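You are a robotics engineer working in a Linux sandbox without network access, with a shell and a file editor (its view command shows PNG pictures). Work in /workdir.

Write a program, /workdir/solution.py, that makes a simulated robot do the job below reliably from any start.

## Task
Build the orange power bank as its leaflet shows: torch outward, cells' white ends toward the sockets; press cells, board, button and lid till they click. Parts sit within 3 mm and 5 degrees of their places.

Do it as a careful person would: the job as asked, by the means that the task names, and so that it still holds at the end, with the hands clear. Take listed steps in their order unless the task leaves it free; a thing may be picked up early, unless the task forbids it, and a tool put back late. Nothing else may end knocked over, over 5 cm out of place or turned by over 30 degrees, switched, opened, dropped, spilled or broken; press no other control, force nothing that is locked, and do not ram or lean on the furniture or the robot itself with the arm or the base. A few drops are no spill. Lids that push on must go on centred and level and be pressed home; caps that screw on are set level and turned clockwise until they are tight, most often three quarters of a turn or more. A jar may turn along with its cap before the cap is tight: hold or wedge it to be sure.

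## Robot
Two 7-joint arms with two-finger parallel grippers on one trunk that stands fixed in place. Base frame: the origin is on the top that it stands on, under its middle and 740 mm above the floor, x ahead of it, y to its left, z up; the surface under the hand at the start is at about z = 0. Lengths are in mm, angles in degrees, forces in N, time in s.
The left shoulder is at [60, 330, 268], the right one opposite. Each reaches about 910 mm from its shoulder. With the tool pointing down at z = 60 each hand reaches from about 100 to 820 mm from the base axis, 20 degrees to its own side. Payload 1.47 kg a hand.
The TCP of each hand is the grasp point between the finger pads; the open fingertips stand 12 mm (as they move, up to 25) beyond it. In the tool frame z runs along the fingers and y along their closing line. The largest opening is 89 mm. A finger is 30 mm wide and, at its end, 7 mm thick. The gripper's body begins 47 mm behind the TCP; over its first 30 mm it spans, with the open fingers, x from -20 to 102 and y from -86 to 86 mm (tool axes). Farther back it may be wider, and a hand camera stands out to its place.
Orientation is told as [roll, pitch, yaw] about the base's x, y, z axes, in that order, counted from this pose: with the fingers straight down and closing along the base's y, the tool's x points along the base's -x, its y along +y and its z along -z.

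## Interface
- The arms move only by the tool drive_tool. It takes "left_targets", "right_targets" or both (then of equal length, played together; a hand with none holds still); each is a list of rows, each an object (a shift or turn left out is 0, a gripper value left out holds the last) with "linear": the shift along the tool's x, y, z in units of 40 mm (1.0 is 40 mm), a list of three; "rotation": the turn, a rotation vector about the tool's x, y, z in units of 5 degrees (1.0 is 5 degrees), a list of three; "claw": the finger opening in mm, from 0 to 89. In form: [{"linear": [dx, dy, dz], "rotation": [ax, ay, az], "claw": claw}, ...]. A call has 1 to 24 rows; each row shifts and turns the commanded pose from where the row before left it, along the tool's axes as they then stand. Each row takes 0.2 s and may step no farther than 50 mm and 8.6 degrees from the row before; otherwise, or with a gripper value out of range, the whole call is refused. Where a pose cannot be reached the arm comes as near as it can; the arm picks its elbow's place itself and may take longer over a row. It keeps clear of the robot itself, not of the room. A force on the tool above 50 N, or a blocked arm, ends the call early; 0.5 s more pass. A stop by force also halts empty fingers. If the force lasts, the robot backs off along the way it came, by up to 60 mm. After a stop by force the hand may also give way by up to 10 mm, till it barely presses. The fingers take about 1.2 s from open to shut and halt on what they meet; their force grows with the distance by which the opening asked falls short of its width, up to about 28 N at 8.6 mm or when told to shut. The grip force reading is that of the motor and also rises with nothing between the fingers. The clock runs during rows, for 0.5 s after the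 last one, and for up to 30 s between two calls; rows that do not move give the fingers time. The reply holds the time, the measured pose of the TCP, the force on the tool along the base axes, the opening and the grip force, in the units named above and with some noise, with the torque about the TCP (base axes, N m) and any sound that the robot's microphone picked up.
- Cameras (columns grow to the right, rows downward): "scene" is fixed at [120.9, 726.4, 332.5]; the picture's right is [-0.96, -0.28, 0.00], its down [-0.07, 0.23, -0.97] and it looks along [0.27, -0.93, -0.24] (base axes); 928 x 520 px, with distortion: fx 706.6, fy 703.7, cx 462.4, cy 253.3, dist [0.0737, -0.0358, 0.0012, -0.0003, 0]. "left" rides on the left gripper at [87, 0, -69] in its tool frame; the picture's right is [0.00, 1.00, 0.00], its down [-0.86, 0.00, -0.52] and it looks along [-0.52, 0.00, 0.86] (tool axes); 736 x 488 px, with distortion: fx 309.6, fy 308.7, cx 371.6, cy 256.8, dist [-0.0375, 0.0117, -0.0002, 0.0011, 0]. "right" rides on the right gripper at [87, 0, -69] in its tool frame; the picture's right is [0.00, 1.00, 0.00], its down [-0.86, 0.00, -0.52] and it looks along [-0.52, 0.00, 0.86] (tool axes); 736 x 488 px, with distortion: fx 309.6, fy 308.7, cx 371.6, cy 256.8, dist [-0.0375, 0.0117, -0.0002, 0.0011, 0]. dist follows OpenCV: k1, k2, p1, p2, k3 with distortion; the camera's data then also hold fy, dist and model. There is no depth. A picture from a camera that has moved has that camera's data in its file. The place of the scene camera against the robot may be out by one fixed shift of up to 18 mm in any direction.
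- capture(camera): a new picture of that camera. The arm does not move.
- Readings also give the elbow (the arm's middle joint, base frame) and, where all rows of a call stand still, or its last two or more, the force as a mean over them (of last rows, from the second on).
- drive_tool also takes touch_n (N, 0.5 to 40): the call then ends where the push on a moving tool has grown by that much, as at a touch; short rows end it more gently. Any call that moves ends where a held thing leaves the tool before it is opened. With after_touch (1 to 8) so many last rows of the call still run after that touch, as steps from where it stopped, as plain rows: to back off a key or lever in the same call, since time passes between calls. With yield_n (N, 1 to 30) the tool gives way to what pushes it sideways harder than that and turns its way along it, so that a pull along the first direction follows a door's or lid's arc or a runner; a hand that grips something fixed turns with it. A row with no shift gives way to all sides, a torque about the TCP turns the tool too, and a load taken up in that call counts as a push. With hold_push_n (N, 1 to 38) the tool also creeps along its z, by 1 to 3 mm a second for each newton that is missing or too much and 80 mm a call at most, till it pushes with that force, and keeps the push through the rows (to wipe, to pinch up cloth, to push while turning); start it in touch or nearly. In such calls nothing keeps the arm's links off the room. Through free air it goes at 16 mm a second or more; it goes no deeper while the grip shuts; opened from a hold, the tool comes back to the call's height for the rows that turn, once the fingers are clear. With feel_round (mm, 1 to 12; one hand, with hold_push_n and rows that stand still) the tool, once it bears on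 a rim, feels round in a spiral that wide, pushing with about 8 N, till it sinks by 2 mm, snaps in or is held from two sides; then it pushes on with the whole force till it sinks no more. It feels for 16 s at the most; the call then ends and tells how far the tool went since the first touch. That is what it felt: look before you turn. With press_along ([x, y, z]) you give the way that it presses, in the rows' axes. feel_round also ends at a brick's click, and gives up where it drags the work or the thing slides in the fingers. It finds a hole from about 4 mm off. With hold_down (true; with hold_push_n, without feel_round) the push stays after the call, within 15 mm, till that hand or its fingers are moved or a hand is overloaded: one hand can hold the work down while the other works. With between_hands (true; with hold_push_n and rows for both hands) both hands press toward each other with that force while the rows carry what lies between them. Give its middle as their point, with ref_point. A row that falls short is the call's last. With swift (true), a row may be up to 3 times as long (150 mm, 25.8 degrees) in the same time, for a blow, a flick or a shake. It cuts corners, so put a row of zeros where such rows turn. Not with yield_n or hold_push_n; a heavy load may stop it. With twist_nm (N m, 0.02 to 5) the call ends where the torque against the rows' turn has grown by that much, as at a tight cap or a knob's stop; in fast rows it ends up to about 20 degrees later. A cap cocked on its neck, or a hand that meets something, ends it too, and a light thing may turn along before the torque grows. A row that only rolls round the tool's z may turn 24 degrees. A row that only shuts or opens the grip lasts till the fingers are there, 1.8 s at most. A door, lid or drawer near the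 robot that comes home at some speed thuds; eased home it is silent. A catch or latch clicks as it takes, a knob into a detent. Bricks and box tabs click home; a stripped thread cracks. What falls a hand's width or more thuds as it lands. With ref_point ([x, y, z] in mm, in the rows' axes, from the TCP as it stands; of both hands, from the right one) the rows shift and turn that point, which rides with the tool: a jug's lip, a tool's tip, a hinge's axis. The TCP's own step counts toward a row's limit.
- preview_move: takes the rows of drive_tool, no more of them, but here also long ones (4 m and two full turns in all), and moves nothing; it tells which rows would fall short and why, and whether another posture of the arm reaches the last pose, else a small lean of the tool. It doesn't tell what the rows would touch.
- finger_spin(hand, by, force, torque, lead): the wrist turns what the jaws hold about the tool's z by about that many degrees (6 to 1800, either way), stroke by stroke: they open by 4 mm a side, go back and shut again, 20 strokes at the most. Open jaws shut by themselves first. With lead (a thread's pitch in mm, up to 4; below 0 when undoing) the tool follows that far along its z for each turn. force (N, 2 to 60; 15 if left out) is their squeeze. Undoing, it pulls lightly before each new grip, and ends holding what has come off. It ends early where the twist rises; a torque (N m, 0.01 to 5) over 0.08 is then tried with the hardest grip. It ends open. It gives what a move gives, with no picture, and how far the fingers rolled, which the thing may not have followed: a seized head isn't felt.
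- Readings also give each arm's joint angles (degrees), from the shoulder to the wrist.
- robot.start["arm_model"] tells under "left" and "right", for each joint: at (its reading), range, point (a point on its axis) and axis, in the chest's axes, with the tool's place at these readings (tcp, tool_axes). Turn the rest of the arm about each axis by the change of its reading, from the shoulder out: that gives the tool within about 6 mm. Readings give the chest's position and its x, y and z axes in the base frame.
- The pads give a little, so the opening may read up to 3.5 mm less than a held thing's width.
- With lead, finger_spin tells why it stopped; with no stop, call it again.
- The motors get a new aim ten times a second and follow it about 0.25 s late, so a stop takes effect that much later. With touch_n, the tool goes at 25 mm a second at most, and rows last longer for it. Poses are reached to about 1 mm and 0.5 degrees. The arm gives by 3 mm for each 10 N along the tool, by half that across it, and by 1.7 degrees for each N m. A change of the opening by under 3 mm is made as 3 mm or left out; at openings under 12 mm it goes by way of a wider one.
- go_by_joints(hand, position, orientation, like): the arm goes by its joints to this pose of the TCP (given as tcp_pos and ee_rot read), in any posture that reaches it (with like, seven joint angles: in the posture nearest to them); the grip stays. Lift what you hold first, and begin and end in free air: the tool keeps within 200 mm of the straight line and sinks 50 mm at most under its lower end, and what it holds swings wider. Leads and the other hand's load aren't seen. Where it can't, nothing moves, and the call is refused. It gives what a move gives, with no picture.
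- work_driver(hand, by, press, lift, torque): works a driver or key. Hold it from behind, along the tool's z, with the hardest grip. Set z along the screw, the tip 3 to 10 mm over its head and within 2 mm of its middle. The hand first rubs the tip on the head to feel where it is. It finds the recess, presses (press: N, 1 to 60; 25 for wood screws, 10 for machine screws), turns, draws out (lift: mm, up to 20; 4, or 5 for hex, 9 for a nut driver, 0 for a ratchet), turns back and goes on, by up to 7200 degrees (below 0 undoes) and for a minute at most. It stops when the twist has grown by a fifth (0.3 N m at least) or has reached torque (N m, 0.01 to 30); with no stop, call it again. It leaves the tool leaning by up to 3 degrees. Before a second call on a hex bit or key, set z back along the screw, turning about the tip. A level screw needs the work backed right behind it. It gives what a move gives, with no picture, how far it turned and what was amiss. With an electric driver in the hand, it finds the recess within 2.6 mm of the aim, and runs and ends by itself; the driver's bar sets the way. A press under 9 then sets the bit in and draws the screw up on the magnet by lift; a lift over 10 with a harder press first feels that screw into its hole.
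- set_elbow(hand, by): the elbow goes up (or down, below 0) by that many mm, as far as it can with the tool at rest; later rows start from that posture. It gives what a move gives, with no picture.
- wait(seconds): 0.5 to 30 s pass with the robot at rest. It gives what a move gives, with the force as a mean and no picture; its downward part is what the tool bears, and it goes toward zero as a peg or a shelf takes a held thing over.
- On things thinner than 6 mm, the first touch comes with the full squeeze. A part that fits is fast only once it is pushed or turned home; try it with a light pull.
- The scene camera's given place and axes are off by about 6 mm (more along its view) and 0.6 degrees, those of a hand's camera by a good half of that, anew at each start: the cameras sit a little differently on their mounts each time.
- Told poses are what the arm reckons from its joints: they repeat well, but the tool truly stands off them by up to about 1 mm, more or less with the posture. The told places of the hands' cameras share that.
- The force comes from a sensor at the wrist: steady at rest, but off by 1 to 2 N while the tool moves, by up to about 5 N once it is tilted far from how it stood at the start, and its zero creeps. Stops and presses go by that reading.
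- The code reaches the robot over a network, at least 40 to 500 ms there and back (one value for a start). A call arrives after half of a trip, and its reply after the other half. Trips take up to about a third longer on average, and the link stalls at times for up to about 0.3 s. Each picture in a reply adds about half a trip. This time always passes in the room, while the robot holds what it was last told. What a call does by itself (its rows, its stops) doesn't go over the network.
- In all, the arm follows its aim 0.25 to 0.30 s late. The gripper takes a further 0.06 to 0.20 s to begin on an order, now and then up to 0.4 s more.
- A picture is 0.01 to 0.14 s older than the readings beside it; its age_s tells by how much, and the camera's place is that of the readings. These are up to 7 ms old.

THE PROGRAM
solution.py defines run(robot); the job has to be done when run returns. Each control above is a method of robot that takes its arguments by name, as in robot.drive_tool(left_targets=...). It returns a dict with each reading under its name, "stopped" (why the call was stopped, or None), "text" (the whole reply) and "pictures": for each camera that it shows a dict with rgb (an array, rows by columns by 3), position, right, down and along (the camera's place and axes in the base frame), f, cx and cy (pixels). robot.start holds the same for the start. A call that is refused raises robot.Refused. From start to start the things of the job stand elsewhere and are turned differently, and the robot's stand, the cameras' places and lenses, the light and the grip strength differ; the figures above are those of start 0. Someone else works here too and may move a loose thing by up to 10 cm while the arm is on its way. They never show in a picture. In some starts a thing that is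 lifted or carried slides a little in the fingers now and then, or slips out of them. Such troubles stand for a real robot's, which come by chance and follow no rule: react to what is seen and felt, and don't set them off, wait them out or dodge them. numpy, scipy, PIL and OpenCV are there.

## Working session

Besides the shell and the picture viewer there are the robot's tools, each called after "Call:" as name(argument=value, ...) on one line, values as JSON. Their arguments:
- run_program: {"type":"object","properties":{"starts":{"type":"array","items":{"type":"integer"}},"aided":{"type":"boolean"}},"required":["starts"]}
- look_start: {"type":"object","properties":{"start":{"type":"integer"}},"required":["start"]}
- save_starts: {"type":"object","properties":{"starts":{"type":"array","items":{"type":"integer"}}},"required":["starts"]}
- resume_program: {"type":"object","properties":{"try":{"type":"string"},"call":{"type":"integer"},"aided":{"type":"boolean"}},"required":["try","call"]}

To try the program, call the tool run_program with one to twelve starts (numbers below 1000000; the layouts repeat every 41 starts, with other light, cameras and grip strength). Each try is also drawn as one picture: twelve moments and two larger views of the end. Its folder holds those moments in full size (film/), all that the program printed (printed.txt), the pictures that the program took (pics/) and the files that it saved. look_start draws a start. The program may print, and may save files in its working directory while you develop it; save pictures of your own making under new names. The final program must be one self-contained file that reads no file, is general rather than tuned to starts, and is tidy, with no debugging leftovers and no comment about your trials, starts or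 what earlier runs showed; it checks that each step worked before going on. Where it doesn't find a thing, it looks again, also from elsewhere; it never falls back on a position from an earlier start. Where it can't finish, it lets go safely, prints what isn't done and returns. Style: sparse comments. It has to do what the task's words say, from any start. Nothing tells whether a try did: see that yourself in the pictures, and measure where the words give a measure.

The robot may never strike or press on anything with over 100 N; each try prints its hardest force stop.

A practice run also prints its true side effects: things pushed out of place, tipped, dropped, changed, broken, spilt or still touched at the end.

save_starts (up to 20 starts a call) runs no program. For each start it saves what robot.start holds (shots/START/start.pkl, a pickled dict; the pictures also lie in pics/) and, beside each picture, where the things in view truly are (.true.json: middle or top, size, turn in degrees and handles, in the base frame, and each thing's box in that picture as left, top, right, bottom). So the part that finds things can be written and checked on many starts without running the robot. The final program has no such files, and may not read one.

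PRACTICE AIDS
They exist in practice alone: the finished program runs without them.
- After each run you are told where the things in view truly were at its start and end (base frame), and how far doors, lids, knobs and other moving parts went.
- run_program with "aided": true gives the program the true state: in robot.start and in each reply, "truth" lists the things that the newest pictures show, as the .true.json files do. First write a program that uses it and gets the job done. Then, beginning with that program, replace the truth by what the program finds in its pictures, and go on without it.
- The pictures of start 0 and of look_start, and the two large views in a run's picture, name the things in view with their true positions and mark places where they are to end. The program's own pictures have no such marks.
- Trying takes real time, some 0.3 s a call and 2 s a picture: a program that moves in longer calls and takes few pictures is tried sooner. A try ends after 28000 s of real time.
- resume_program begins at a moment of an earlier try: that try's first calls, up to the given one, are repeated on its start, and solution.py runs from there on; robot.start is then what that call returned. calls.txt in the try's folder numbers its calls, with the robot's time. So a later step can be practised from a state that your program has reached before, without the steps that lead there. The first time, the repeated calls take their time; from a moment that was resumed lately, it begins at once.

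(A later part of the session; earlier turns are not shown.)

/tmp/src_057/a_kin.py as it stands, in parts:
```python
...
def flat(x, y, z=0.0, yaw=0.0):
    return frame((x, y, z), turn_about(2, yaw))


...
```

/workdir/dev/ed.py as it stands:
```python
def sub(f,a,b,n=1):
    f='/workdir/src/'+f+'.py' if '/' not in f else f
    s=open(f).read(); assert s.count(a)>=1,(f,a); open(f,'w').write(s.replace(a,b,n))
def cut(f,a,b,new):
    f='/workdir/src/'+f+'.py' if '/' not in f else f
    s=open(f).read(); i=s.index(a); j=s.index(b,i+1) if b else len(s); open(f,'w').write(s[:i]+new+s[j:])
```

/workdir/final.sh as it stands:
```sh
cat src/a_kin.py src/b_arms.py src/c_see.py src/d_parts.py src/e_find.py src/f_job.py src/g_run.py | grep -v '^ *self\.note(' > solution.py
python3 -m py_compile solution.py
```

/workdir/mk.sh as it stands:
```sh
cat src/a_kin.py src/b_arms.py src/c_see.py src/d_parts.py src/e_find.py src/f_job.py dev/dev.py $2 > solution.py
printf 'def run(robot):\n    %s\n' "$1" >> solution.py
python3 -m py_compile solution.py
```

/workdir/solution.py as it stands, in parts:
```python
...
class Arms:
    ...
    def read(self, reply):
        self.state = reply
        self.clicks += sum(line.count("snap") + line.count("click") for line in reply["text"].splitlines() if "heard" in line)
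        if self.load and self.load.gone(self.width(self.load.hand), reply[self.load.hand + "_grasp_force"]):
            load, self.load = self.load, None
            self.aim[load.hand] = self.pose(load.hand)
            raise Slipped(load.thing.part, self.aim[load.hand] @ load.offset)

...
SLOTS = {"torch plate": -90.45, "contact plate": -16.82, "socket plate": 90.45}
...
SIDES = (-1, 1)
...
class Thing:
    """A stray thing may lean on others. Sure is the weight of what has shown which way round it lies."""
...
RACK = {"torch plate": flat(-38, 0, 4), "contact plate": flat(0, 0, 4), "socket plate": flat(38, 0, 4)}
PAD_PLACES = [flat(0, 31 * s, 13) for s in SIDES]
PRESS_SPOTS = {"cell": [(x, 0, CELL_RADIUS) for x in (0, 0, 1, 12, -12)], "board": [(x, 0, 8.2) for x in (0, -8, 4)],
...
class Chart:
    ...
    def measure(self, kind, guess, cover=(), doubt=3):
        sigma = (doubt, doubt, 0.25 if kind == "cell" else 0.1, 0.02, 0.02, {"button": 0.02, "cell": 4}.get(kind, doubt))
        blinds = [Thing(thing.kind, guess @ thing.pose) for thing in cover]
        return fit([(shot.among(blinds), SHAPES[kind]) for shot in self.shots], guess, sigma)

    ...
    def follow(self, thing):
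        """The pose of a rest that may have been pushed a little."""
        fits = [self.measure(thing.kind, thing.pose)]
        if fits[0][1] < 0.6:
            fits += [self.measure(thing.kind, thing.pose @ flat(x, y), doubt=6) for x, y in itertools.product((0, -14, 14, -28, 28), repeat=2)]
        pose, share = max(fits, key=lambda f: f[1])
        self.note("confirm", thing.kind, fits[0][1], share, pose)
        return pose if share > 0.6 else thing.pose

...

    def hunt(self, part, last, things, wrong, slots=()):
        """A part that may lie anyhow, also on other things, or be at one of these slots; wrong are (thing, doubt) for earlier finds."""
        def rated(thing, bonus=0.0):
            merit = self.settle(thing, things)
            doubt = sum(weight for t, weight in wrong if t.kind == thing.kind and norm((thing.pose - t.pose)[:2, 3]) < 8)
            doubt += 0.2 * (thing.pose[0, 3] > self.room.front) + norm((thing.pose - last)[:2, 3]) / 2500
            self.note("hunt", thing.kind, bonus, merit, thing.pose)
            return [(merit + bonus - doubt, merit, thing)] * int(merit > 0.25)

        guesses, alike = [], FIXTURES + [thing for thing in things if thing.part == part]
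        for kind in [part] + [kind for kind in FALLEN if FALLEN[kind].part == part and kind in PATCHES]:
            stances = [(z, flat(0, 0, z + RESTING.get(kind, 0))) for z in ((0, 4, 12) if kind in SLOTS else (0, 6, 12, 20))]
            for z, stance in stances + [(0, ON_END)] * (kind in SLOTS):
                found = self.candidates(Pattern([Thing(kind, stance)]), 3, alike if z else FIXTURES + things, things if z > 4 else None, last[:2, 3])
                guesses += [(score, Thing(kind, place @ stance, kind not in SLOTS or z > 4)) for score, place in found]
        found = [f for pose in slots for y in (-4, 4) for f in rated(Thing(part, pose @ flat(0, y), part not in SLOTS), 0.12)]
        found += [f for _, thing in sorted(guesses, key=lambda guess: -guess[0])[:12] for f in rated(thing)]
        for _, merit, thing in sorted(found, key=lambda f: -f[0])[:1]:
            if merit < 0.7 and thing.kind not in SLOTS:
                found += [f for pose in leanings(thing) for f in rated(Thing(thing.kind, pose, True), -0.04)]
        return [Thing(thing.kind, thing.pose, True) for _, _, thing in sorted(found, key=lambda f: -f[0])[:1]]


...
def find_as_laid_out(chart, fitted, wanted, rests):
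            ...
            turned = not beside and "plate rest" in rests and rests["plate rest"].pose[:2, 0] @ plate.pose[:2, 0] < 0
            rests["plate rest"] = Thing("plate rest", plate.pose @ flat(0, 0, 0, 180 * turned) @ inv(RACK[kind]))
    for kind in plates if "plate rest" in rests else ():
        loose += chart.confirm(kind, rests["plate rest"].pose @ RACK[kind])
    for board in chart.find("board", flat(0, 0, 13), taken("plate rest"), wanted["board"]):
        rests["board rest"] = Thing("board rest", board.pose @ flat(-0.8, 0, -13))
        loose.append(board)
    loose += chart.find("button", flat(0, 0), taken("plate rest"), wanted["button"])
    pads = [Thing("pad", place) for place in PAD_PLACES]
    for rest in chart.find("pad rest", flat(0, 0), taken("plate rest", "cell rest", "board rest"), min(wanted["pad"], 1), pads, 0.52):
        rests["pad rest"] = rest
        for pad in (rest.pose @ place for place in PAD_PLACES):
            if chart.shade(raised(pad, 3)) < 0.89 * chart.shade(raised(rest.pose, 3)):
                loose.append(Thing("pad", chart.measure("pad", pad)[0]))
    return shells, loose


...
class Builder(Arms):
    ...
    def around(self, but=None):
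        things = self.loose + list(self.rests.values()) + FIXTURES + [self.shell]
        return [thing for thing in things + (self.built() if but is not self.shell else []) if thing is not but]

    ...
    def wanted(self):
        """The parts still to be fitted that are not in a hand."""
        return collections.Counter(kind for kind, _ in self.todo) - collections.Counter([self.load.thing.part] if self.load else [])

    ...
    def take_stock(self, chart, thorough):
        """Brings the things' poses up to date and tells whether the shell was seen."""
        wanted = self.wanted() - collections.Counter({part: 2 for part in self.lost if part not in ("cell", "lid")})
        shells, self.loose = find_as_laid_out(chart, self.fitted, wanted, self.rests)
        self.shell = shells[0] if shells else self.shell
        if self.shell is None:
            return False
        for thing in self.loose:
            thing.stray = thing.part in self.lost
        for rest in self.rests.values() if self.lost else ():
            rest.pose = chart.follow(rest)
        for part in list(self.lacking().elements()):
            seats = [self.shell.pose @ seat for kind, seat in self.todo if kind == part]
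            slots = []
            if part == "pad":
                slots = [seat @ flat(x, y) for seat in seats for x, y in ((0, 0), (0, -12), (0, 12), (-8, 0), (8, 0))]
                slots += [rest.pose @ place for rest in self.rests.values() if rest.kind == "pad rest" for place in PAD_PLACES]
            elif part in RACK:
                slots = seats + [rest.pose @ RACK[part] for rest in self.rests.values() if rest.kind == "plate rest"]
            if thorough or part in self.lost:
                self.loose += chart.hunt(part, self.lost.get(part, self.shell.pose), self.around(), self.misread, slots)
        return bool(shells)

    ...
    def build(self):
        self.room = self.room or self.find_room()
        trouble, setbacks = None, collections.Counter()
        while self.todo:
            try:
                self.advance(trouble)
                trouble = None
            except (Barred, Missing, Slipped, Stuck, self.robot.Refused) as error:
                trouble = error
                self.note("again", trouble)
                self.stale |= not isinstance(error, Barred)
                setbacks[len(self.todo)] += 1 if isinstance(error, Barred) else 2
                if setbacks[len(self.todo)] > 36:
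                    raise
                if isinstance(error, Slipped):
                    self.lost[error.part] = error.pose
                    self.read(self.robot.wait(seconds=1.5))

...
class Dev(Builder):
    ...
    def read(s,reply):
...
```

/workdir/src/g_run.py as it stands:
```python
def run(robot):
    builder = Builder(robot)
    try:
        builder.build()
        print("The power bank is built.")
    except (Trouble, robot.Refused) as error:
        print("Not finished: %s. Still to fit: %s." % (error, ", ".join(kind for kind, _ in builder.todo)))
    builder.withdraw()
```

```bash
cd /workdir && cat > /tmp/e3.py <<'E'
exec(open('/workdir/dev/ed.py').read())
sub('e_find','''    def hunt(self, part, last, things, wrong, slots=()):''','''    def hunt(self, part, last, things, wrong, slots, least):''')
sub('e_find','* int(merit > 0.25)','* int(merit > least)')
sub('e_find','''                guesses += [(score, Thing(kind, place @ stance, kind not in SLOTS or z > 4)) for score, place in found]
''','''                for score, place in found:
                    turned = kind in SLOTS and place[:2, 0] @ last[:2, 0] < 0
                    guesses.append((score, Thing(kind, place @ flat(0, 0, 0, 180 * turned) @ stance, kind not in SLOTS or z > 4)))
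''')
sub('f_job','self.around(), self.misread, slots)','self.around(), self.misread, slots,\n                                         0.14 if thorough else 0.25)')
sub('e_find','''        fits = [self.measure(thing.kind, thing.pose)]
''','''        cover = RESTING_PADS if thing.kind == "pad rest" else ()
        fits = [self.measure(thing.kind, thing.pose, cover)]
''')
sub('e_find','self.measure(thing.kind, thing.pose @ flat(x, y), doubt=6)','self.measure(thing.kind, thing.pose @ flat(x, y), cover, 6)')
sub('e_find','''    pads = [Thing("pad", place) for place in PAD_PLACES]
''','')
sub('e_find','min(wanted["pad"], 1), pads, 0.52)','min(wanted["pad"], 1), RESTING_PADS, 0.52)')
sub('e_find','(rest.pose @ place for place in PAD_PLACES)','(rest.pose @ pad.pose for pad in RESTING_PADS)')
sub('d_parts','PAD_PLACES = [flat(0, 31 * s, 13) for s in SIDES]','RESTING_PADS = [Thing("pad", flat(0, 31 * s, 13)) for s in SIDES]')
sub('f_job','''[rest.pose @ place for rest in self.rests.values() if rest.kind == "pad rest" for place in PAD_PLACES]''','''[rest.pose @ pad.pose for rest in self.rests.values() if rest.kind == "pad rest" for pad in RESTING_PADS]''')
E
python3 /tmp/e3.py && sh final.sh && python3 -m pyflakes solution.py; wc solution.py; grep -n "note" solution.py; cat src/a_kin.py
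```

```text
  2113  14340 111588 solution.py
import collections
import contextlib
import copy
import functools
import heapq
import itertools

import cv2
import numpy as np
from scipy import ndimage
from scipy.spatial.transform import Rotation

HANDS = ("left", "right")
UP = np.array([0.0, 0.0, 1.0])
TOOL_DOWN = np.diag([-1.0, 1.0, -1.0])


class Trouble(Exception):
    """A step did not work out."""


class Barred(Trouble):
    """The arm cannot get there in the way that was planned."""


class Missing(Trouble):
    """Things are not where they were last seen."""


class Stuck(Trouble):
    """The part does not go in as it is held."""


class Slipped(Trouble):
    """What the hand held has left it."""

    def __init__(self, part, pose):
        super().__init__("the %s slipped out of the fingers" % part)
        self.part, self.pose = part, pose


# ---------------------------------------------------------------- geometry

def turn_about(axis, degrees):
    a = np.radians(degrees)
    i, j = (axis + 1) % 3, (axis + 2) % 3
    out = np.zeros(np.shape(a) + (3, 3))
    out[..., axis, axis] = 1
    out[..., i, i] = out[..., j, j] = np.cos(a)
    out[..., j, i] = np.sin(a)
    out[..., i, j] = -np.sin(a)
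    return out


def frame(pos=(0, 0, 0), rot=None):
    out = np.eye(4)
    out[:3, 3] = pos
    if rot is not None:
        out[:3, :3] = rot
    return out


def flat(x, y, z=0.0, yaw=0.0):
    return frame((x, y, z), turn_about(2, yaw))


def down(x, y, z, yaw=0.0):
    return frame((x, y, z), turn_about(2, yaw) @ TOOL_DOWN)


def twist(v):
    return frame(v[:3], Rotation.from_rotvec(v[3:], degrees=True).as_matrix())


def untwist(T):
    return np.r_[T[:3, 3], Rotation.from_matrix(T[:3, :3]).as_rotvec(degrees=True)]


def inv(T):
    return frame(-T[:3, :3].T @ T[:3, 3], T[:3, :3].T)


def apply(T, points):
    return np.asarray(points, float) @ T[:3, :3].T + T[:3, 3]


def raised(T, dz):
    return frame((0, 0, dz)) @ T


def yaw_of(T):
    return np.degrees(np.arctan2(T[1, 0], T[0, 0]))


def tilt_of(T):
    return np.degrees(np.arccos(np.clip(T[2, 2], -1, 1)))


def wrap(degrees, period=360.0):
    return (degrees + period / 2) % period - period / 2


def norm(v):
    return np.linalg.norm(v, axis=-1)


def unit(v):
    return v / (norm(v)[..., None] + 1e-12)


# ---------------------------------------------------------------- arm model

LIMITS = np.array([[-175, 175], [-116, 118], [-175, 175], [-3, 181], [-175, 175], [-95, 178], [-175, 175]], float)
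SHOULDER = {"left": np.array([60.0, 330, 268]), "right": np.array([60.0, -330, 268])}
SIGNS = {"left": np.array([-1.0, 1, -1, 1, -1, 1, -1]), "right": np.ones(7)}
UPPER, FORE, WRIST = np.array([52.5, 0, 293]), np.array([-77.5, 0, 342.5]), np.array([-76, 0, 246.8])
FLANGE = np.diag([-1.0, -1.0, 1.0])
JOINT_WEIGHT = np.array([1.0, 1.0, 0.7, 0.7, 0.5, 0.5, 0.25])
PARKED = {"left": np.array([-25.0, -15, 0, 115, 0, 80, -100]), "right": np.array([85.0, 14, -90, 48, 0, 100, -90])}

# Capsules (link, end, end, radius) of the right arm; the left one is its mirror image.
CAPSULES = [
    (0, (0, 0, -240), (0, 0, -130), 60), (0, (0, 0, -100), (0, 0, -90), 54), (1, (0, 0, -60), (0, 0, -5), 46), (1, (0, -5, 0), (0, 80, 0), 47),
    (2, (0, 82, 0), (0, 82, 110), 46), (2, (0, 60, 112), (0, 0, 112), 47), (2, (0, 0, 140), (0, 0, 170), 44),
    (3, (0, 0, 190), (30, 15, 260), 42), (3, (52, 15, 293), (52, -85, 293), 45),
    (4, (0, -85, 0), (-77, -85, 70), 43), (4, (-77, -60, 70), (-77, 0, 70), 42), (4, (-77, 0, 100), (-77, 0, 170), 40),
    (5, (0, 0, -150), (0, -55, -80), 36), (5, (0, -62, -50), (0, -62, 0), 36),
    (6, (0, -40, 0), (0, 15, 0), 38), (6, (-25, 0, 5), (-76, 0, -5), 41), (6, (-76, 0, 20), (-76, 0, 90), 40),
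    (7, (0, -22, -125), (0, -22, -85), 35), (7, (0, 22, -125), (0, 22, -85), 35), (7, (0, -48, -75), (0, 48, -75), 22),
    (7, (87, 0, -72), (87, 0, -72), 21), (7, (40, 0, -112), (70, 0, -88), 10), (7, (-42, 0, -115), (-42, 0, -115), 24)]


def _balls():
    rows = []
    for link, a, b, radius in CAPSULES:
        count = 1 + int(np.ceil(norm(np.subtract(b, a)) / 32))
        rows += [(link, *p, radius) for p in np.linspace(a, b, count)]
    return np.array(rows)


BALLS = _balls()


def forward(hand, q):
    """Each link's rotation and origin; the last are the tool's."""
    a = np.asarray(q, float) * SIGNS[hand]
    rots = [np.broadcast_to(np.eye(3), a.shape[:-1] + (3, 3))]
    for i in range(7):
        rots.append(rots[-1] @ turn_about(1 if i % 2 else 2, a[..., i]))
    rots[7] = rots[7] @ FLANGE
    shoulder = np.broadcast_to(SHOULDER[hand], a.shape[:-1] + (3,))
    elbow = shoulder + rots[3] @ UPPER
    wrist = elbow + rots[4] @ FORE
    return rots, [shoulder] * 4 + [elbow, wrist, wrist, wrist + rots[6] @ WRIST]


def tool_at(hand, q):
    rots, origins = forward(hand, q)
    return frame(origins[7], rots[7])


def postures(hand, T, step=2.0):
    """All joint sets that give the tool pose T, sampled along the last joint."""
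    a7 = np.arange(-172, 172.1, step)
    R6 = T[:3, :3] @ FLANGE @ turn_about(2, -a7)
    reach = T[:3, 3] - R6 @ WRIST - SHOULDER[hand]
    c = (norm(reach) ** 2 - UPPER @ UPPER - FORE @ FORE) / (2 * norm(UPPER) * norm(FORE))
    ok = np.abs(c) < 1
    a7, R6, n = a7[ok], R6[ok], unit(reach[ok])
    a4 = np.degrees(np.arccos(c[ok]) + np.arctan2(UPPER[0], UPPER[2]) - np.arctan2(FORE[0], FORE[2]))
    bend = turn_about(1, a4)
    v = unit(UPPER + bend @ FORE)
    y = np.broadcast_to([0, 1.0, 0], v.shape)
    w = np.cross(v, y)
    k = (R6[:, :, 1] * n).sum(1)
    e1 = R6[:, :, 1] - k[:, None] * n
    cos = -(bend[:, :, 2] * v).sum(1) * k / ((bend[:, :, 2] * w).sum(1) * (norm(e1) + 1e-9))
    e1 = unit(e1)
    found = []
    for side in (1, -1):
        swivel = cos[:, None] * e1 + side * np.sqrt(np.clip(1 - cos ** 2, 0, 1))[:, None] * np.cross(n, e1)
        R3 = np.stack([n, np.cross(swivel, n), swivel], 2) @ np.stack([v, y, w], 1)
        M = np.swapaxes(R3 @ bend, 1, 2) @ R6
        a5, a6 = np.degrees([np.arctan2(-M[:, 0, 1], M[:, 1, 1]), np.arctan2(-M[:, 2, 0], M[:, 2, 2])])
        for s in (1, -1):
            a1, a2, a3 = np.degrees([np.arctan2(s * R3[:, 1, 2], s * R3[:, 0, 2]), s * np.arccos(np.clip(R3[:, 2, 2], -1, 1)),
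                                     np.arctan2(s * R3[:, 2, 1], -s * R3[:, 2, 0])])
            found.append(np.stack([a1, a2, a3, a4, a5, a6, a7], 1)[np.abs(cos) < 1] * SIGNS[hand])
    Q = np.vstack(found)
    return Q[((Q > LIMITS[:, 0] + 2) & (Q < LIMITS[:, 1] - 2)).all(1)]


def follow(hand, Q, T):
    """Joint sets after the least joint motion from Q to the tool pose T, and whether each got there."""
    Q = np.array(Q, float, ndmin=2)
    for _ in range(12):
        rots, origins = forward(hand, Q)
        miss = np.c_[T[:3, 3] - origins[7],
                     200 * Rotation.from_matrix(T[:3, :3] @ np.swapaxes(rots[7], 1, 2)).as_rotvec()]
        if norm(miss).max() < 0.05:
            break
        axes = np.stack([rots[i + 1][:, :, 1 if i % 2 else 2] * SIGNS[hand][i] for i in range(7)], 1)
        levers = origins[7][:, None] - np.stack(origins[1:], 1)
        J = np.concatenate([np.cross(axes, levers), 200 * axes], 2)
        stride = miss * np.minimum(1, 50 / (norm(miss) + 1e-9))[:, None]
        Q += np.degrees(J @ np.linalg.solve(np.swapaxes(J, 1, 2) @ J + 25 * np.eye(6), stride[..., None]))[..., 0]
    return Q, (norm(miss) < 1) & ((Q > LIMITS[:, 0] + 1.5) & (Q < LIMITS[:, 1] - 1.5)).all(1)


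def body(hand, Q, extra=()):
    """Centres of the arm's balls, their radii and links; extra balls (x, y, z, r) ride on the tool."""
    rots, origins = forward(hand, np.array(Q, float, ndmin=2))
    balls = BALLS * [1, 1, 1 if hand == "right" else -1, 1, 1]
    if len(extra):
        balls = np.vstack([balls, np.c_[np.full(len(extra), 7), extra]])
    links = balls[:, 0].astype(int)
    centres = np.concatenate([origins[i][:, None] + balls[links == i, 1:4] @ np.swapaxes(rots[i], 1, 2)
                              for i in range(8)], 1)
    return centres, balls[:, 4], links


def finger_balls(opening):
    half = opening / 2
    balls = ((0, half + 22, -55, 20), (0, half + 10, -25, 17), (0, half + 4, -2, 12), (-9, half + 2, 17, 7), (9, half + 2, 17, 7))
    return [(x, s * y, z, r) for s in (-1, 1) for x, y, z, r in balls]


def gaps(a, ra, b, rb):
    square = (a ** 2).sum(-1)[..., :, None] + (b ** 2).sum(-1)[..., None, :] - 2 * a @ np.swapaxes(b, -1, -2)
    return np.sqrt(np.maximum(square, 0)) - ra[:, None] - rb


class Room:
    """The bench as the arms have to mind it, placed by the far right corner of the work mat."""

    MAST = np.array([(0, 0, z, 20 + z / 60) for z in range(120, 900, 30)] + [(0, 0, 25, 52), (0, 0, 62, 42), (0, 0, 900, 100)]
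                    + [(x, y, 97, 15) for x in range(-100, 60, 26) for y in (-13, 13)], float)

    def __init__(self, corner):
        self.front, self.mat_right = corner
        self.wall = self.mat_right - 73
        self.left = self.mat_right + 690

    def clearance(self, hand, Q, other_q, extra=()):
        P, radii, links = body(hand, Q, extra)
        x, y, z = P[..., 0], P[..., 1], P[..., 2]
        leaflet = np.maximum(0.87 * (self.front + 14 - x) + 0.49 * z, z - 268)
        neighbours = np.maximum(self.left - y, z - 70)
        room = np.minimum.reduce([y - self.wall, leaflet, self.front + 230 - x, neighbours]) - radii - 14 * (links < 7)
        arm = (links > 1) & (np.arange(len(links)) < len(BALLS))
        worst = np.minimum(room[:, links > 1].min(1), (z - radii - 12 * (links < 7))[:, arm].min(1) - 10)
        other = HANDS[hand == "left"]
        fixed, fixed_radii = self.MAST[:, :3], self.MAST[:, 3]
        if other_q is not None:
            O, other_radii, _ = body(other, other_q, finger_balls(89))
            fixed, fixed_radii = np.vstack([fixed, O[0]]), np.r_[fixed_radii, other_radii]
        moving = links > 1
        radii = radii + 7 * (links < 7) * moving
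        worst = np.minimum(worst, gaps(P[:, moving], radii[moving], fixed, fixed_radii).min((1, 2)) - 2)
        near, far = links < 3, links > 4
        worst = np.minimum(worst, gaps(P[:, far], radii[far], P[:, near], radii[near]).min((1, 2)) - 3)
        near, far = (links == 3) | (links == 4), links == 7
        return np.minimum(worst, gaps(P[:, far], radii[far], P[:, near], radii[near]).min((1, 2)) + 7)


def strain(Q):
    """How awkward postures are: near limits, near singular, wrist turned over or elbow low."""
    edge = np.minimum(Q - LIMITS[:, 0], LIMITS[:, 1] - Q)
    return (2 * np.clip(14 - edge, 0, None).sum(-1) + 2 * np.clip(30 - np.abs(Q[..., 5]), 0, None)
            + 2 * np.clip(45 - Q[..., 3], 0, None) + 0.25 * np.abs(Q[..., 4]) + 0.05 * np.abs(Q[..., 2])
            + 0.5 * np.clip(np.abs(Q[..., 1]) - 60, 0, None))


def choose_posture(room, hand, poses, other_q, extra=(), near=None, step=2.0):
    """Best (cost, joint sets) for a chain of poses, the later ones reached by straight rows."""
    Q = postures(hand, poses[0], step)
    if not len(Q):
        return np.inf, None
    chain, cost, alive = [], np.zeros(len(Q)), np.ones(len(Q), bool)
    if near is not None:
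        cost += 0.12 * norm((Q - near) * JOINT_WEIGHT)
    for T in poses:
        if chain:
            Q, alive = follow(hand, Q, T)
        gap = room.clearance(hand, Q, other_q, extra)
        cost = cost + (strain(Q) + 0.06 * np.clip(45 - gap, 0, None) ** 2) / len(poses)
        alive &= (gap > 5) & (Q[:, 3] > 39)
        if not alive.any():
            return np.inf, None
        chain, cost, Q = [c[alive] for c in chain + [Q]], cost[alive], Q[alive]
    best = np.argmin(cost)
    return cost[best], [c[best] for c in chain]


def lowest(hand, Q, extra):
    centres, radii, links = body(hand, Q, extra)
    return (centres[..., 2] - radii)[:, links == 7].min(1)


def find_way(room, hand, start, goal, other_q, extra, rng, barred=()):
    """Joint sets from start to goal, with clear joint-straight stretches between them."""
    ends = np.array([start, goal])
    end_gap = room.clearance(hand, ends, other_q, extra)
    floor = min(34, lowest(hand, ends, extra).min() - 3)

    def price(i, j):
        a, b = nodes[i], nodes[j]
        if any(norm(a - p) < 3 and norm(b - q) < 3 for p, q in barred):
            return np.inf
        Q = np.linspace(a, b, 3 + int(norm((b - a) * JOINT_WEIGHT) / 2))
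        if lowest(hand, Q, extra).min() < floor:
            return np.inf
        away = norm((Q[:, None] - ends) * JOINT_WEIGHT)
        need = np.minimum(16, (end_gap - 2 + 0.25 * away).min(1))
        if (room.clearance(hand, Q, other_q, extra) < need).any():
            return np.inf
        return length[i, j] + 150 * max(0, forward(hand, Q)[0][7][:, 2, 2].max() + 0.9)

    nodes = list(ends)
    for spread in (0, 25, 45, 70, 100):
        if spread:
            for q in ends:
                for dz in (0.5 * spread, 2 * spread, 4 * spread):
                    lifted, ok = follow(hand, q, raised(tool_at(hand, q), dz))
                    nodes += list(lifted[ok])
            mix = rng.uniform(0, 1, (1500, 7)) * 0.4 + rng.uniform(-0.1, 0.7, (1500, 1))
            Q = np.clip(start + mix * (goal - start) + rng.normal(0, spread * 0.5, (1500, 7)), LIMITS[:, 0] + 4, LIMITS[:, 1] - 4)
            rots, origins = forward(hand, Q)
            ok = (origins[7][:, 2] > 100) & (origins[7][:, 2] < 750) & (origins[7][:, 0] > -420)
            Q = Q[ok][np.argsort(rots[7][ok, 2, 2] + rng.uniform(0, spread / 100, ok.sum()))][:300]
            nodes += list(Q[room.clearance(hand, Q, other_q, extra) > 25][:70])
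        N = np.array(nodes)
        length = norm((N[:, None] - N) * JOINT_WEIGHT) + 12
        done, heap, checks = {}, [(0.0, 0.0, 0, None, True)], 0
        while heap and 1 not in done and checks < 1500:
            _, cost, i, parent, checked = heapq.heappop(heap)
            if i in done:
                continue
            if not checked:
                checks += 1
                cost += price(parent, i) - length[parent, i]
                if np.isfinite(cost):
                    heapq.heappush(heap, (cost + 1.5 * length[i, 1] * (i != 1), cost, i, parent, True))
                continue
            done[i] = parent
            for j in range(len(N)):
                if j not in done:
                    total = cost + length[i, j]
                    heapq.heappush(heap, (total + 1.5 * length[j, 1] * (j != 1), total, j, i, False))
        if 1 in done:
            way, i = [], 1
            while i is not None:
                way.append(N[i])
                i = done[i]
            return way[::-1]
    return None


def in_stretches(hand, a, b):
    """Splits a joint-straight move until the tool keeps near a straight line, and tilts little, in each piece."""
    rots, origins = forward(hand, np.linspace(a, b, 13))
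    path, axes = origins[7], rots[7][:, :, 2]
    stray = norm(path - np.linspace(path[0], path[-1], 13)).max()
    if stray < 120 and path[:, 2].min() > min(path[0, 2], path[-1, 2]) - 25 and (axes @ axes[0]).min() > 0.8:
        return [b]
    return in_stretches(hand, a, (a + b) / 2) + in_stretches(hand, (a + b) / 2, b)
python3.13: No module named pyflakes
```

```bash
cd /workdir && cat > /tmp/e4.py <<'E'
exec(open('/workdir/dev/ed.py').read())
sub('f_job','except (Barred, Missing, Slipped, Stuck, self.robot.Refused) as error:','except (Barred, Missing, Slipped, Stuck, np.linalg.LinAlgError, self.robot.Refused) as error:')
sub('g_run','except (Trouble, robot.Refused) as error:','except (Trouble, np.linalg.LinAlgError, robot.Refused) as error:')
E
python3 /tmp/e4.py && sh final.sh && cp -r src /tmp/src_058 && cat > dev/unused.py <<'E'
import ast,collections,re
src=open('/workdir/solution.py').read(); T=ast.parse(src)
names=collections.Counter(re.findall(r'[A-Za-z_][A-Za-z_0-9]*',src))
for n in ast.walk(T):
    if isinstance(n,(ast.FunctionDef,ast.ClassDef)) and names[n.name]<2: print('unused def',n.name)
    if isinstance(n,ast.FunctionDef):
        st={x.id for x in ast.walk(n) if isinstance(x,ast.Name) and isinstance(x.ctx,ast.Store)}|{a.arg for a in n.args.args}
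        ld={x.id for x in ast.walk(n) if isinstance(x,ast.Name) and isinstance(x.ctx,ast.Load)}
        u=st-ld-{'_','self'}
        if u: print(n.name,u)
    if isinstance(n,ast.Name) and n.id.isupper() and len(n.id)>2 and names[n.id]<2: print('unused const',n.id)
    if isinstance(n,ast.Attribute) and isinstance(n.ctx,ast.Store) and names[n.attr]<2: print('unused attr',n.attr)
print(max(len(l) for l in src.split('\n')), sum(len(l)>140 for l in src.split('\n')))
E
python3 dev/unused.py
```

```text
unused def run
is_handy {'price'}
150 11
```

Call:
run_program(starts=[132,133,134,135])

```text
start 132: the program ran to its end; ended at 828 s after 581 calls; force stops 0; side effects: none; picture: runs/058_start132/film.png
truly, at the start (base frame, mm): orange bank shell middle [143.0, -123.0, 6.0], turned 152.0 degrees; white torch plate middle [174.0, -253.0, 15.0], turned -96.0 degrees; blue contact plate middle [170.0, -291.0, 15.0], turned -96.0 degrees; black socket plate middle [166.0, -329.0, 15.0], turned -96.0 degrees; grey foam pad middle [367.0, -303.0, 15.0], turned -86.0 degrees; grey foam pad middle [428.0, -298.0, 15.0], turned -86.0 degrees; green battery cell middle [218.0, 59.0, 13.0], turned -75.0 degrees; green battery cell middle [383.0, 82.0, 9.0], turned 22.0 degrees; green battery cell middle [289.0, 148.0, 9.0], turned -151.0 degrees; green battery cell middle [120.0, 114.0, 9.0], turned 7.0 degrees; red power board middle [259.0, -244.0, 17.0], turned -74.0 degrees; yellow push button middle [284.0, -67.0, 7.0], turned 21.0 degrees; orange bank lid middle [389.0, -119.0, 7.0], turned -94.0 degrees; foam pad rest middle [398.0, -301.0, 7.0], turned -86.0 degrees; power board rest middle [259.0, -243.0, 7.0], turned -74.0 degrees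; leaflet middle [568.0, -130.0, 133.0], turned -91.0 degrees
truly, at the end (base frame, mm): orange bank shell middle [144.0, -119.0, 6.0], turned 152.0 degrees; yellow push button middle [89.0, -89.0, 21.0], turned -52.0 degrees; orange bank lid middle [144.0, -119.0, 20.0], turned 152.0 degrees; leaflet middle [569.0, 450.0, 133.0], turned -90.0 degrees; purple back cover middle [275.0, 450.0, 35.0], turned -90.0 degrees; clamped phone middle [279.0, 450.0, 19.0], turned -90.0 degrees; red scrap tray middle [330.0, 605.0, 10.0], turned -90.0 degrees
The power bank is built.

start 133: the program ran to its end; ended at 959 s after 576 calls; force stops 0; side effects: none; picture: runs/058_start133/film.png
truly, at the start (base frame, mm): orange bank shell middle [277.0, -170.0, 6.0], turned 0.0 degrees; white torch plate middle [169.0, -250.0, 15.0], turned -63.0 degrees; blue contact plate middle [186.0, -284.0, 15.0], turned -63.0 degrees; black socket plate middle [203.0, -318.0, 15.0], turned -63.0 degrees; grey foam pad middle [411.0, -304.0, 15.0], turned -93.0 degrees; grey foam pad middle [473.0, -306.0, 15.0], turned -93.0 degrees; green battery cell middle [476.0, -75.0, 9.0], turned 108.0 degrees; green battery cell middle [219.0, 137.0, 9.0], turned 78.0 degrees; green battery cell middle [336.0, 158.0, 9.0], turned 86.0 degrees; green battery cell middle [149.0, 2.0, 9.0], turned 143.0 degrees; red power board middle [299.0, -256.0, 17.0], turned -120.0 degrees; yellow push button middle [370.0, -219.0, 7.0], turned 8.0 degrees; orange bank lid middle [415.0, -120.0, 7.0], turned -90.0 degrees; leaflet middle [619.0, -130.0, 133.0], turned -90.0 degrees; white cell rest middle [305.0, 45.0, 3.0], turned -90.0 degrees; foam pad rest middle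 [442.0, -305.0, 7.0], turned -93.0 degrees
truly, at the end (base frame, mm): orange bank shell middle [278.0, -173.0, 6.0], turned 2.0 degrees; red power board middle [349.0, -171.0, 14.0], turned 3.0 degrees; yellow push button middle [341.0, -171.0, 21.0], turned 115.0 degrees; orange bank lid middle [278.0, -173.0, 20.0], turned 2.0 degrees; purple back cover middle [325.0, 450.0, 35.0], turned -90.0 degrees; leaflet middle [619.0, 450.0, 133.0], turned -90.0 degrees; clamped phone middle [329.0, 450.0, 19.0], turned -90.0 degrees; red scrap tray middle [380.0, 605.0, 10.0], turned -90.0 degrees; port board rest middle [265.0, 585.0, 7.0], turned -90.0 degrees
The power bank is built.

start 134: the program ran to its end; ended at 766 s after 562 calls; force stops 0; side effects: none; picture: runs/058_start134/film.png
truly, at the start (base frame, mm): orange bank shell middle [339.0, -119.0, 6.0], turned -96.0 degrees; white torch plate middle [203.0, -244.0, 15.0], turned -88.0 degrees; blue contact plate middle [204.0, -282.0, 15.0], turned -88.0 degrees; black socket plate middle [205.0, -319.0, 15.0], turned -88.0 degrees; grey foam pad middle [335.0, -360.0, 15.0], turned -98.0 degrees; grey foam pad middle [397.0, -369.0, 15.0], turned -98.0 degrees; green battery cell middle [232.0, -131.0, 9.0], turned -149.0 degrees; green battery cell middle [158.0, 24.0, 11.0], turned -140.0 degrees; green battery cell middle [255.0, -189.0, 9.0], turned 168.0 degrees; green battery cell middle [467.0, 86.0, 9.0], turned 86.0 degrees; red power board middle [350.0, -273.0, 17.0], turned -78.0 degrees; orange bank lid middle [443.0, -162.0, 7.0], turned -97.0 degrees; foam pad rest middle [366.0, -365.0, 7.0], turned -98.0 degrees; power board rest middle [350.0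, -272.0, 7.0], turned -78.0 degrees; white cell rest middle [254.0, 43.0, 3.0], turned -73.0 degrees; leaflet middle [625.0, -142.0, 133.0], turned -90.0 degrees
truly, at the end (base frame, mm): orange bank shell middle [338.0, -119.0, 6.0], turned -96.0 degrees; white torch plate middle [349.0, -29.0, 14.0], turned -96.0 degrees; blue contact plate middle [340.0, -103.0, 14.0], turned -96.0 degrees; black socket plate middle [328.0, -209.0, 14.0], turned -96.0 degrees; grey foam pad middle [345.0, -65.0, 23.0], turned 84.0 degrees; green battery cell middle [355.0, -67.0, 12.0], turned -96.0 degrees; green battery cell middle [347.0, -139.0, 12.0], turned -96.0 degrees; green battery cell middle [333.0, -65.0, 12.0], turned -97.0 degrees; green battery cell middle [325.0, -137.0, 12.0], turned -97.0 degrees; red power board middle [330.0, -190.0, 14.0], turned -96.0 degrees; yellow push button middle [331.0, -182.0, 21.0], turned -139.0 degrees; orange bank lid middle [338.0, -119.0, 20.0], turned -97.0 degrees; leaflet middle [619.0, 450.0, 133.0], turned -90.0 degrees
The power bank is built.

start 135: the program ran to its end; ended at 797 s after 587 calls; force stops 0; side effects: none; picture: runs/058_start135/film.png
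truly, at the start (base frame, mm): orange bank shell middle [254.0, -65.0, 6.0], turned 2.0 degrees; white torch plate middle [237.0, -203.0, 15.0], turned -97.0 degrees; blue contact plate middle [232.0, -241.0, 15.0], turned -97.0 degrees; black socket plate middle [228.0, -279.0, 15.0], turned -97.0 degrees; grey foam pad middle [283.0, -380.0, 15.0], turned -76.0 degrees; grey foam pad middle [343.0, -365.0, 15.0], turned -76.0 degrees; green battery cell middle [356.0, 30.0, 9.0], turned 159.0 degrees; green battery cell middle [320.0, -155.0, 9.0], turned 46.0 degrees; green battery cell middle [61.0, 100.0, 9.0], turned -124.0 degrees; green battery cell middle [476.0, -101.0, 9.0], turned 113.0 degrees; red power board middle [344.0, -251.0, 17.0], turned -85.0 degrees; yellow push button middle [453.0, -265.0, 7.0], turned -56.0 degrees; orange bank lid middle [407.0, -105.0, 7.0], turned -92.0 degrees; foam pad rest middle [313.0, -373.0, 7.0], turned -76.0 degrees; power board rest middle [344.0, -251.0, 7.0], turned -85.0 degrees; white cell rest middle [211.0, 46.0, 3.0], turned -99.0 degrees
truly, at the end (base frame, mm): orange bank shell middle [260.0, -59.0, 6.0], turned 0.0 degrees; red power board middle [332.0, -59.0, 14.0], turned 1.0 degrees; yellow push button middle [323.0, -59.0, 21.0], turned -147.0 degrees; orange bank lid middle [260.0, -59.0, 20.0], turned 0.0 degrees; purple back cover middle [325.0, 450.0, 35.0], turned -90.0 degrees; leaflet middle [619.0, 450.0, 133.0], turned -90.0 degrees; clamped phone middle [329.0, 450.0, 19.0], turned -90.0 degrees; red scrap tray middle [380.0, 605.0, 10.0], turned -90.0 degrees; port board rest middle [265.0, 585.0, 7.0], turned -90.0 degrees
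The power bank is built.
```

```bash
cd /workdir; ls runs/058_start135 runs/058_start135/film; ls runs/058_start135/pics | tail -8; cat runs/058_start135/printed.txt; tail -5 runs/058_start135/calls.txt
```

```text
runs/058_start135:
calls.txt
film
film.png
pics
printed.txt
solution.py

runs/058_start135/film:
00_0s.png
01_26s.png
02_74s.png
03_96s.png
04_120s.png
05_170s.png
06_215s.png
07_334s.png
08_419s.png
09_532s.png
10_727s.png
11_797s.png
602_left.json
602_left.png
606_left.json
606_left.png
609_left.json
609_left.png
622_left.json
622_left.png
The power bank is built.
583 789.4 s drive_tool
584 791.0 s drive_tool
585 792.2 s drive_tool
586 794.6 s go_by_joints
587 797.0 s go_by_joints
```

View /workdir/runs/058_start135/film.png

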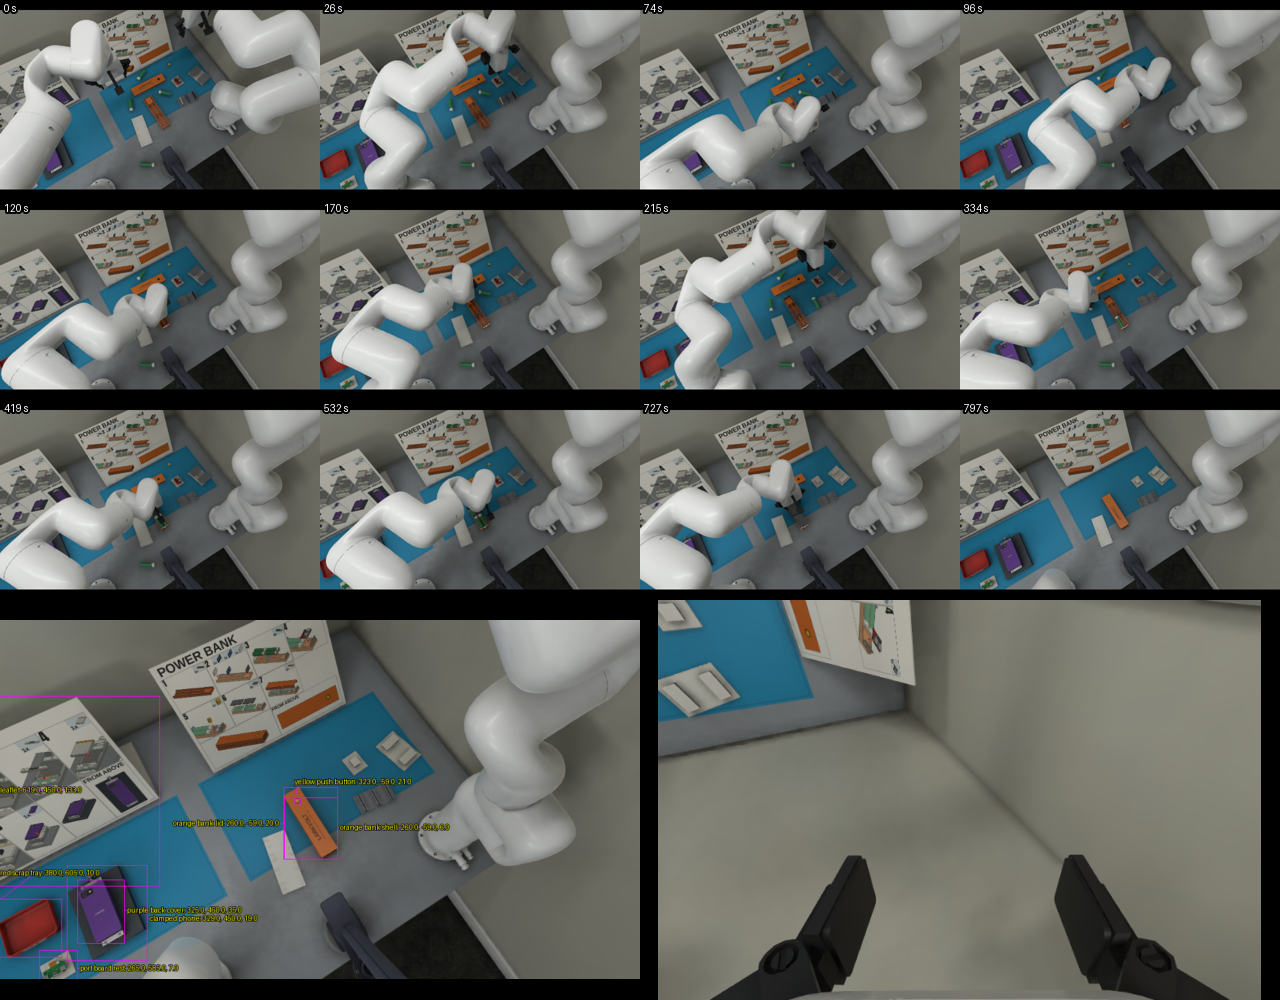

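```bash
cd /workdir && sh mk.sh 'attempt(Dev(robot))'
```

```text
(no output)
```

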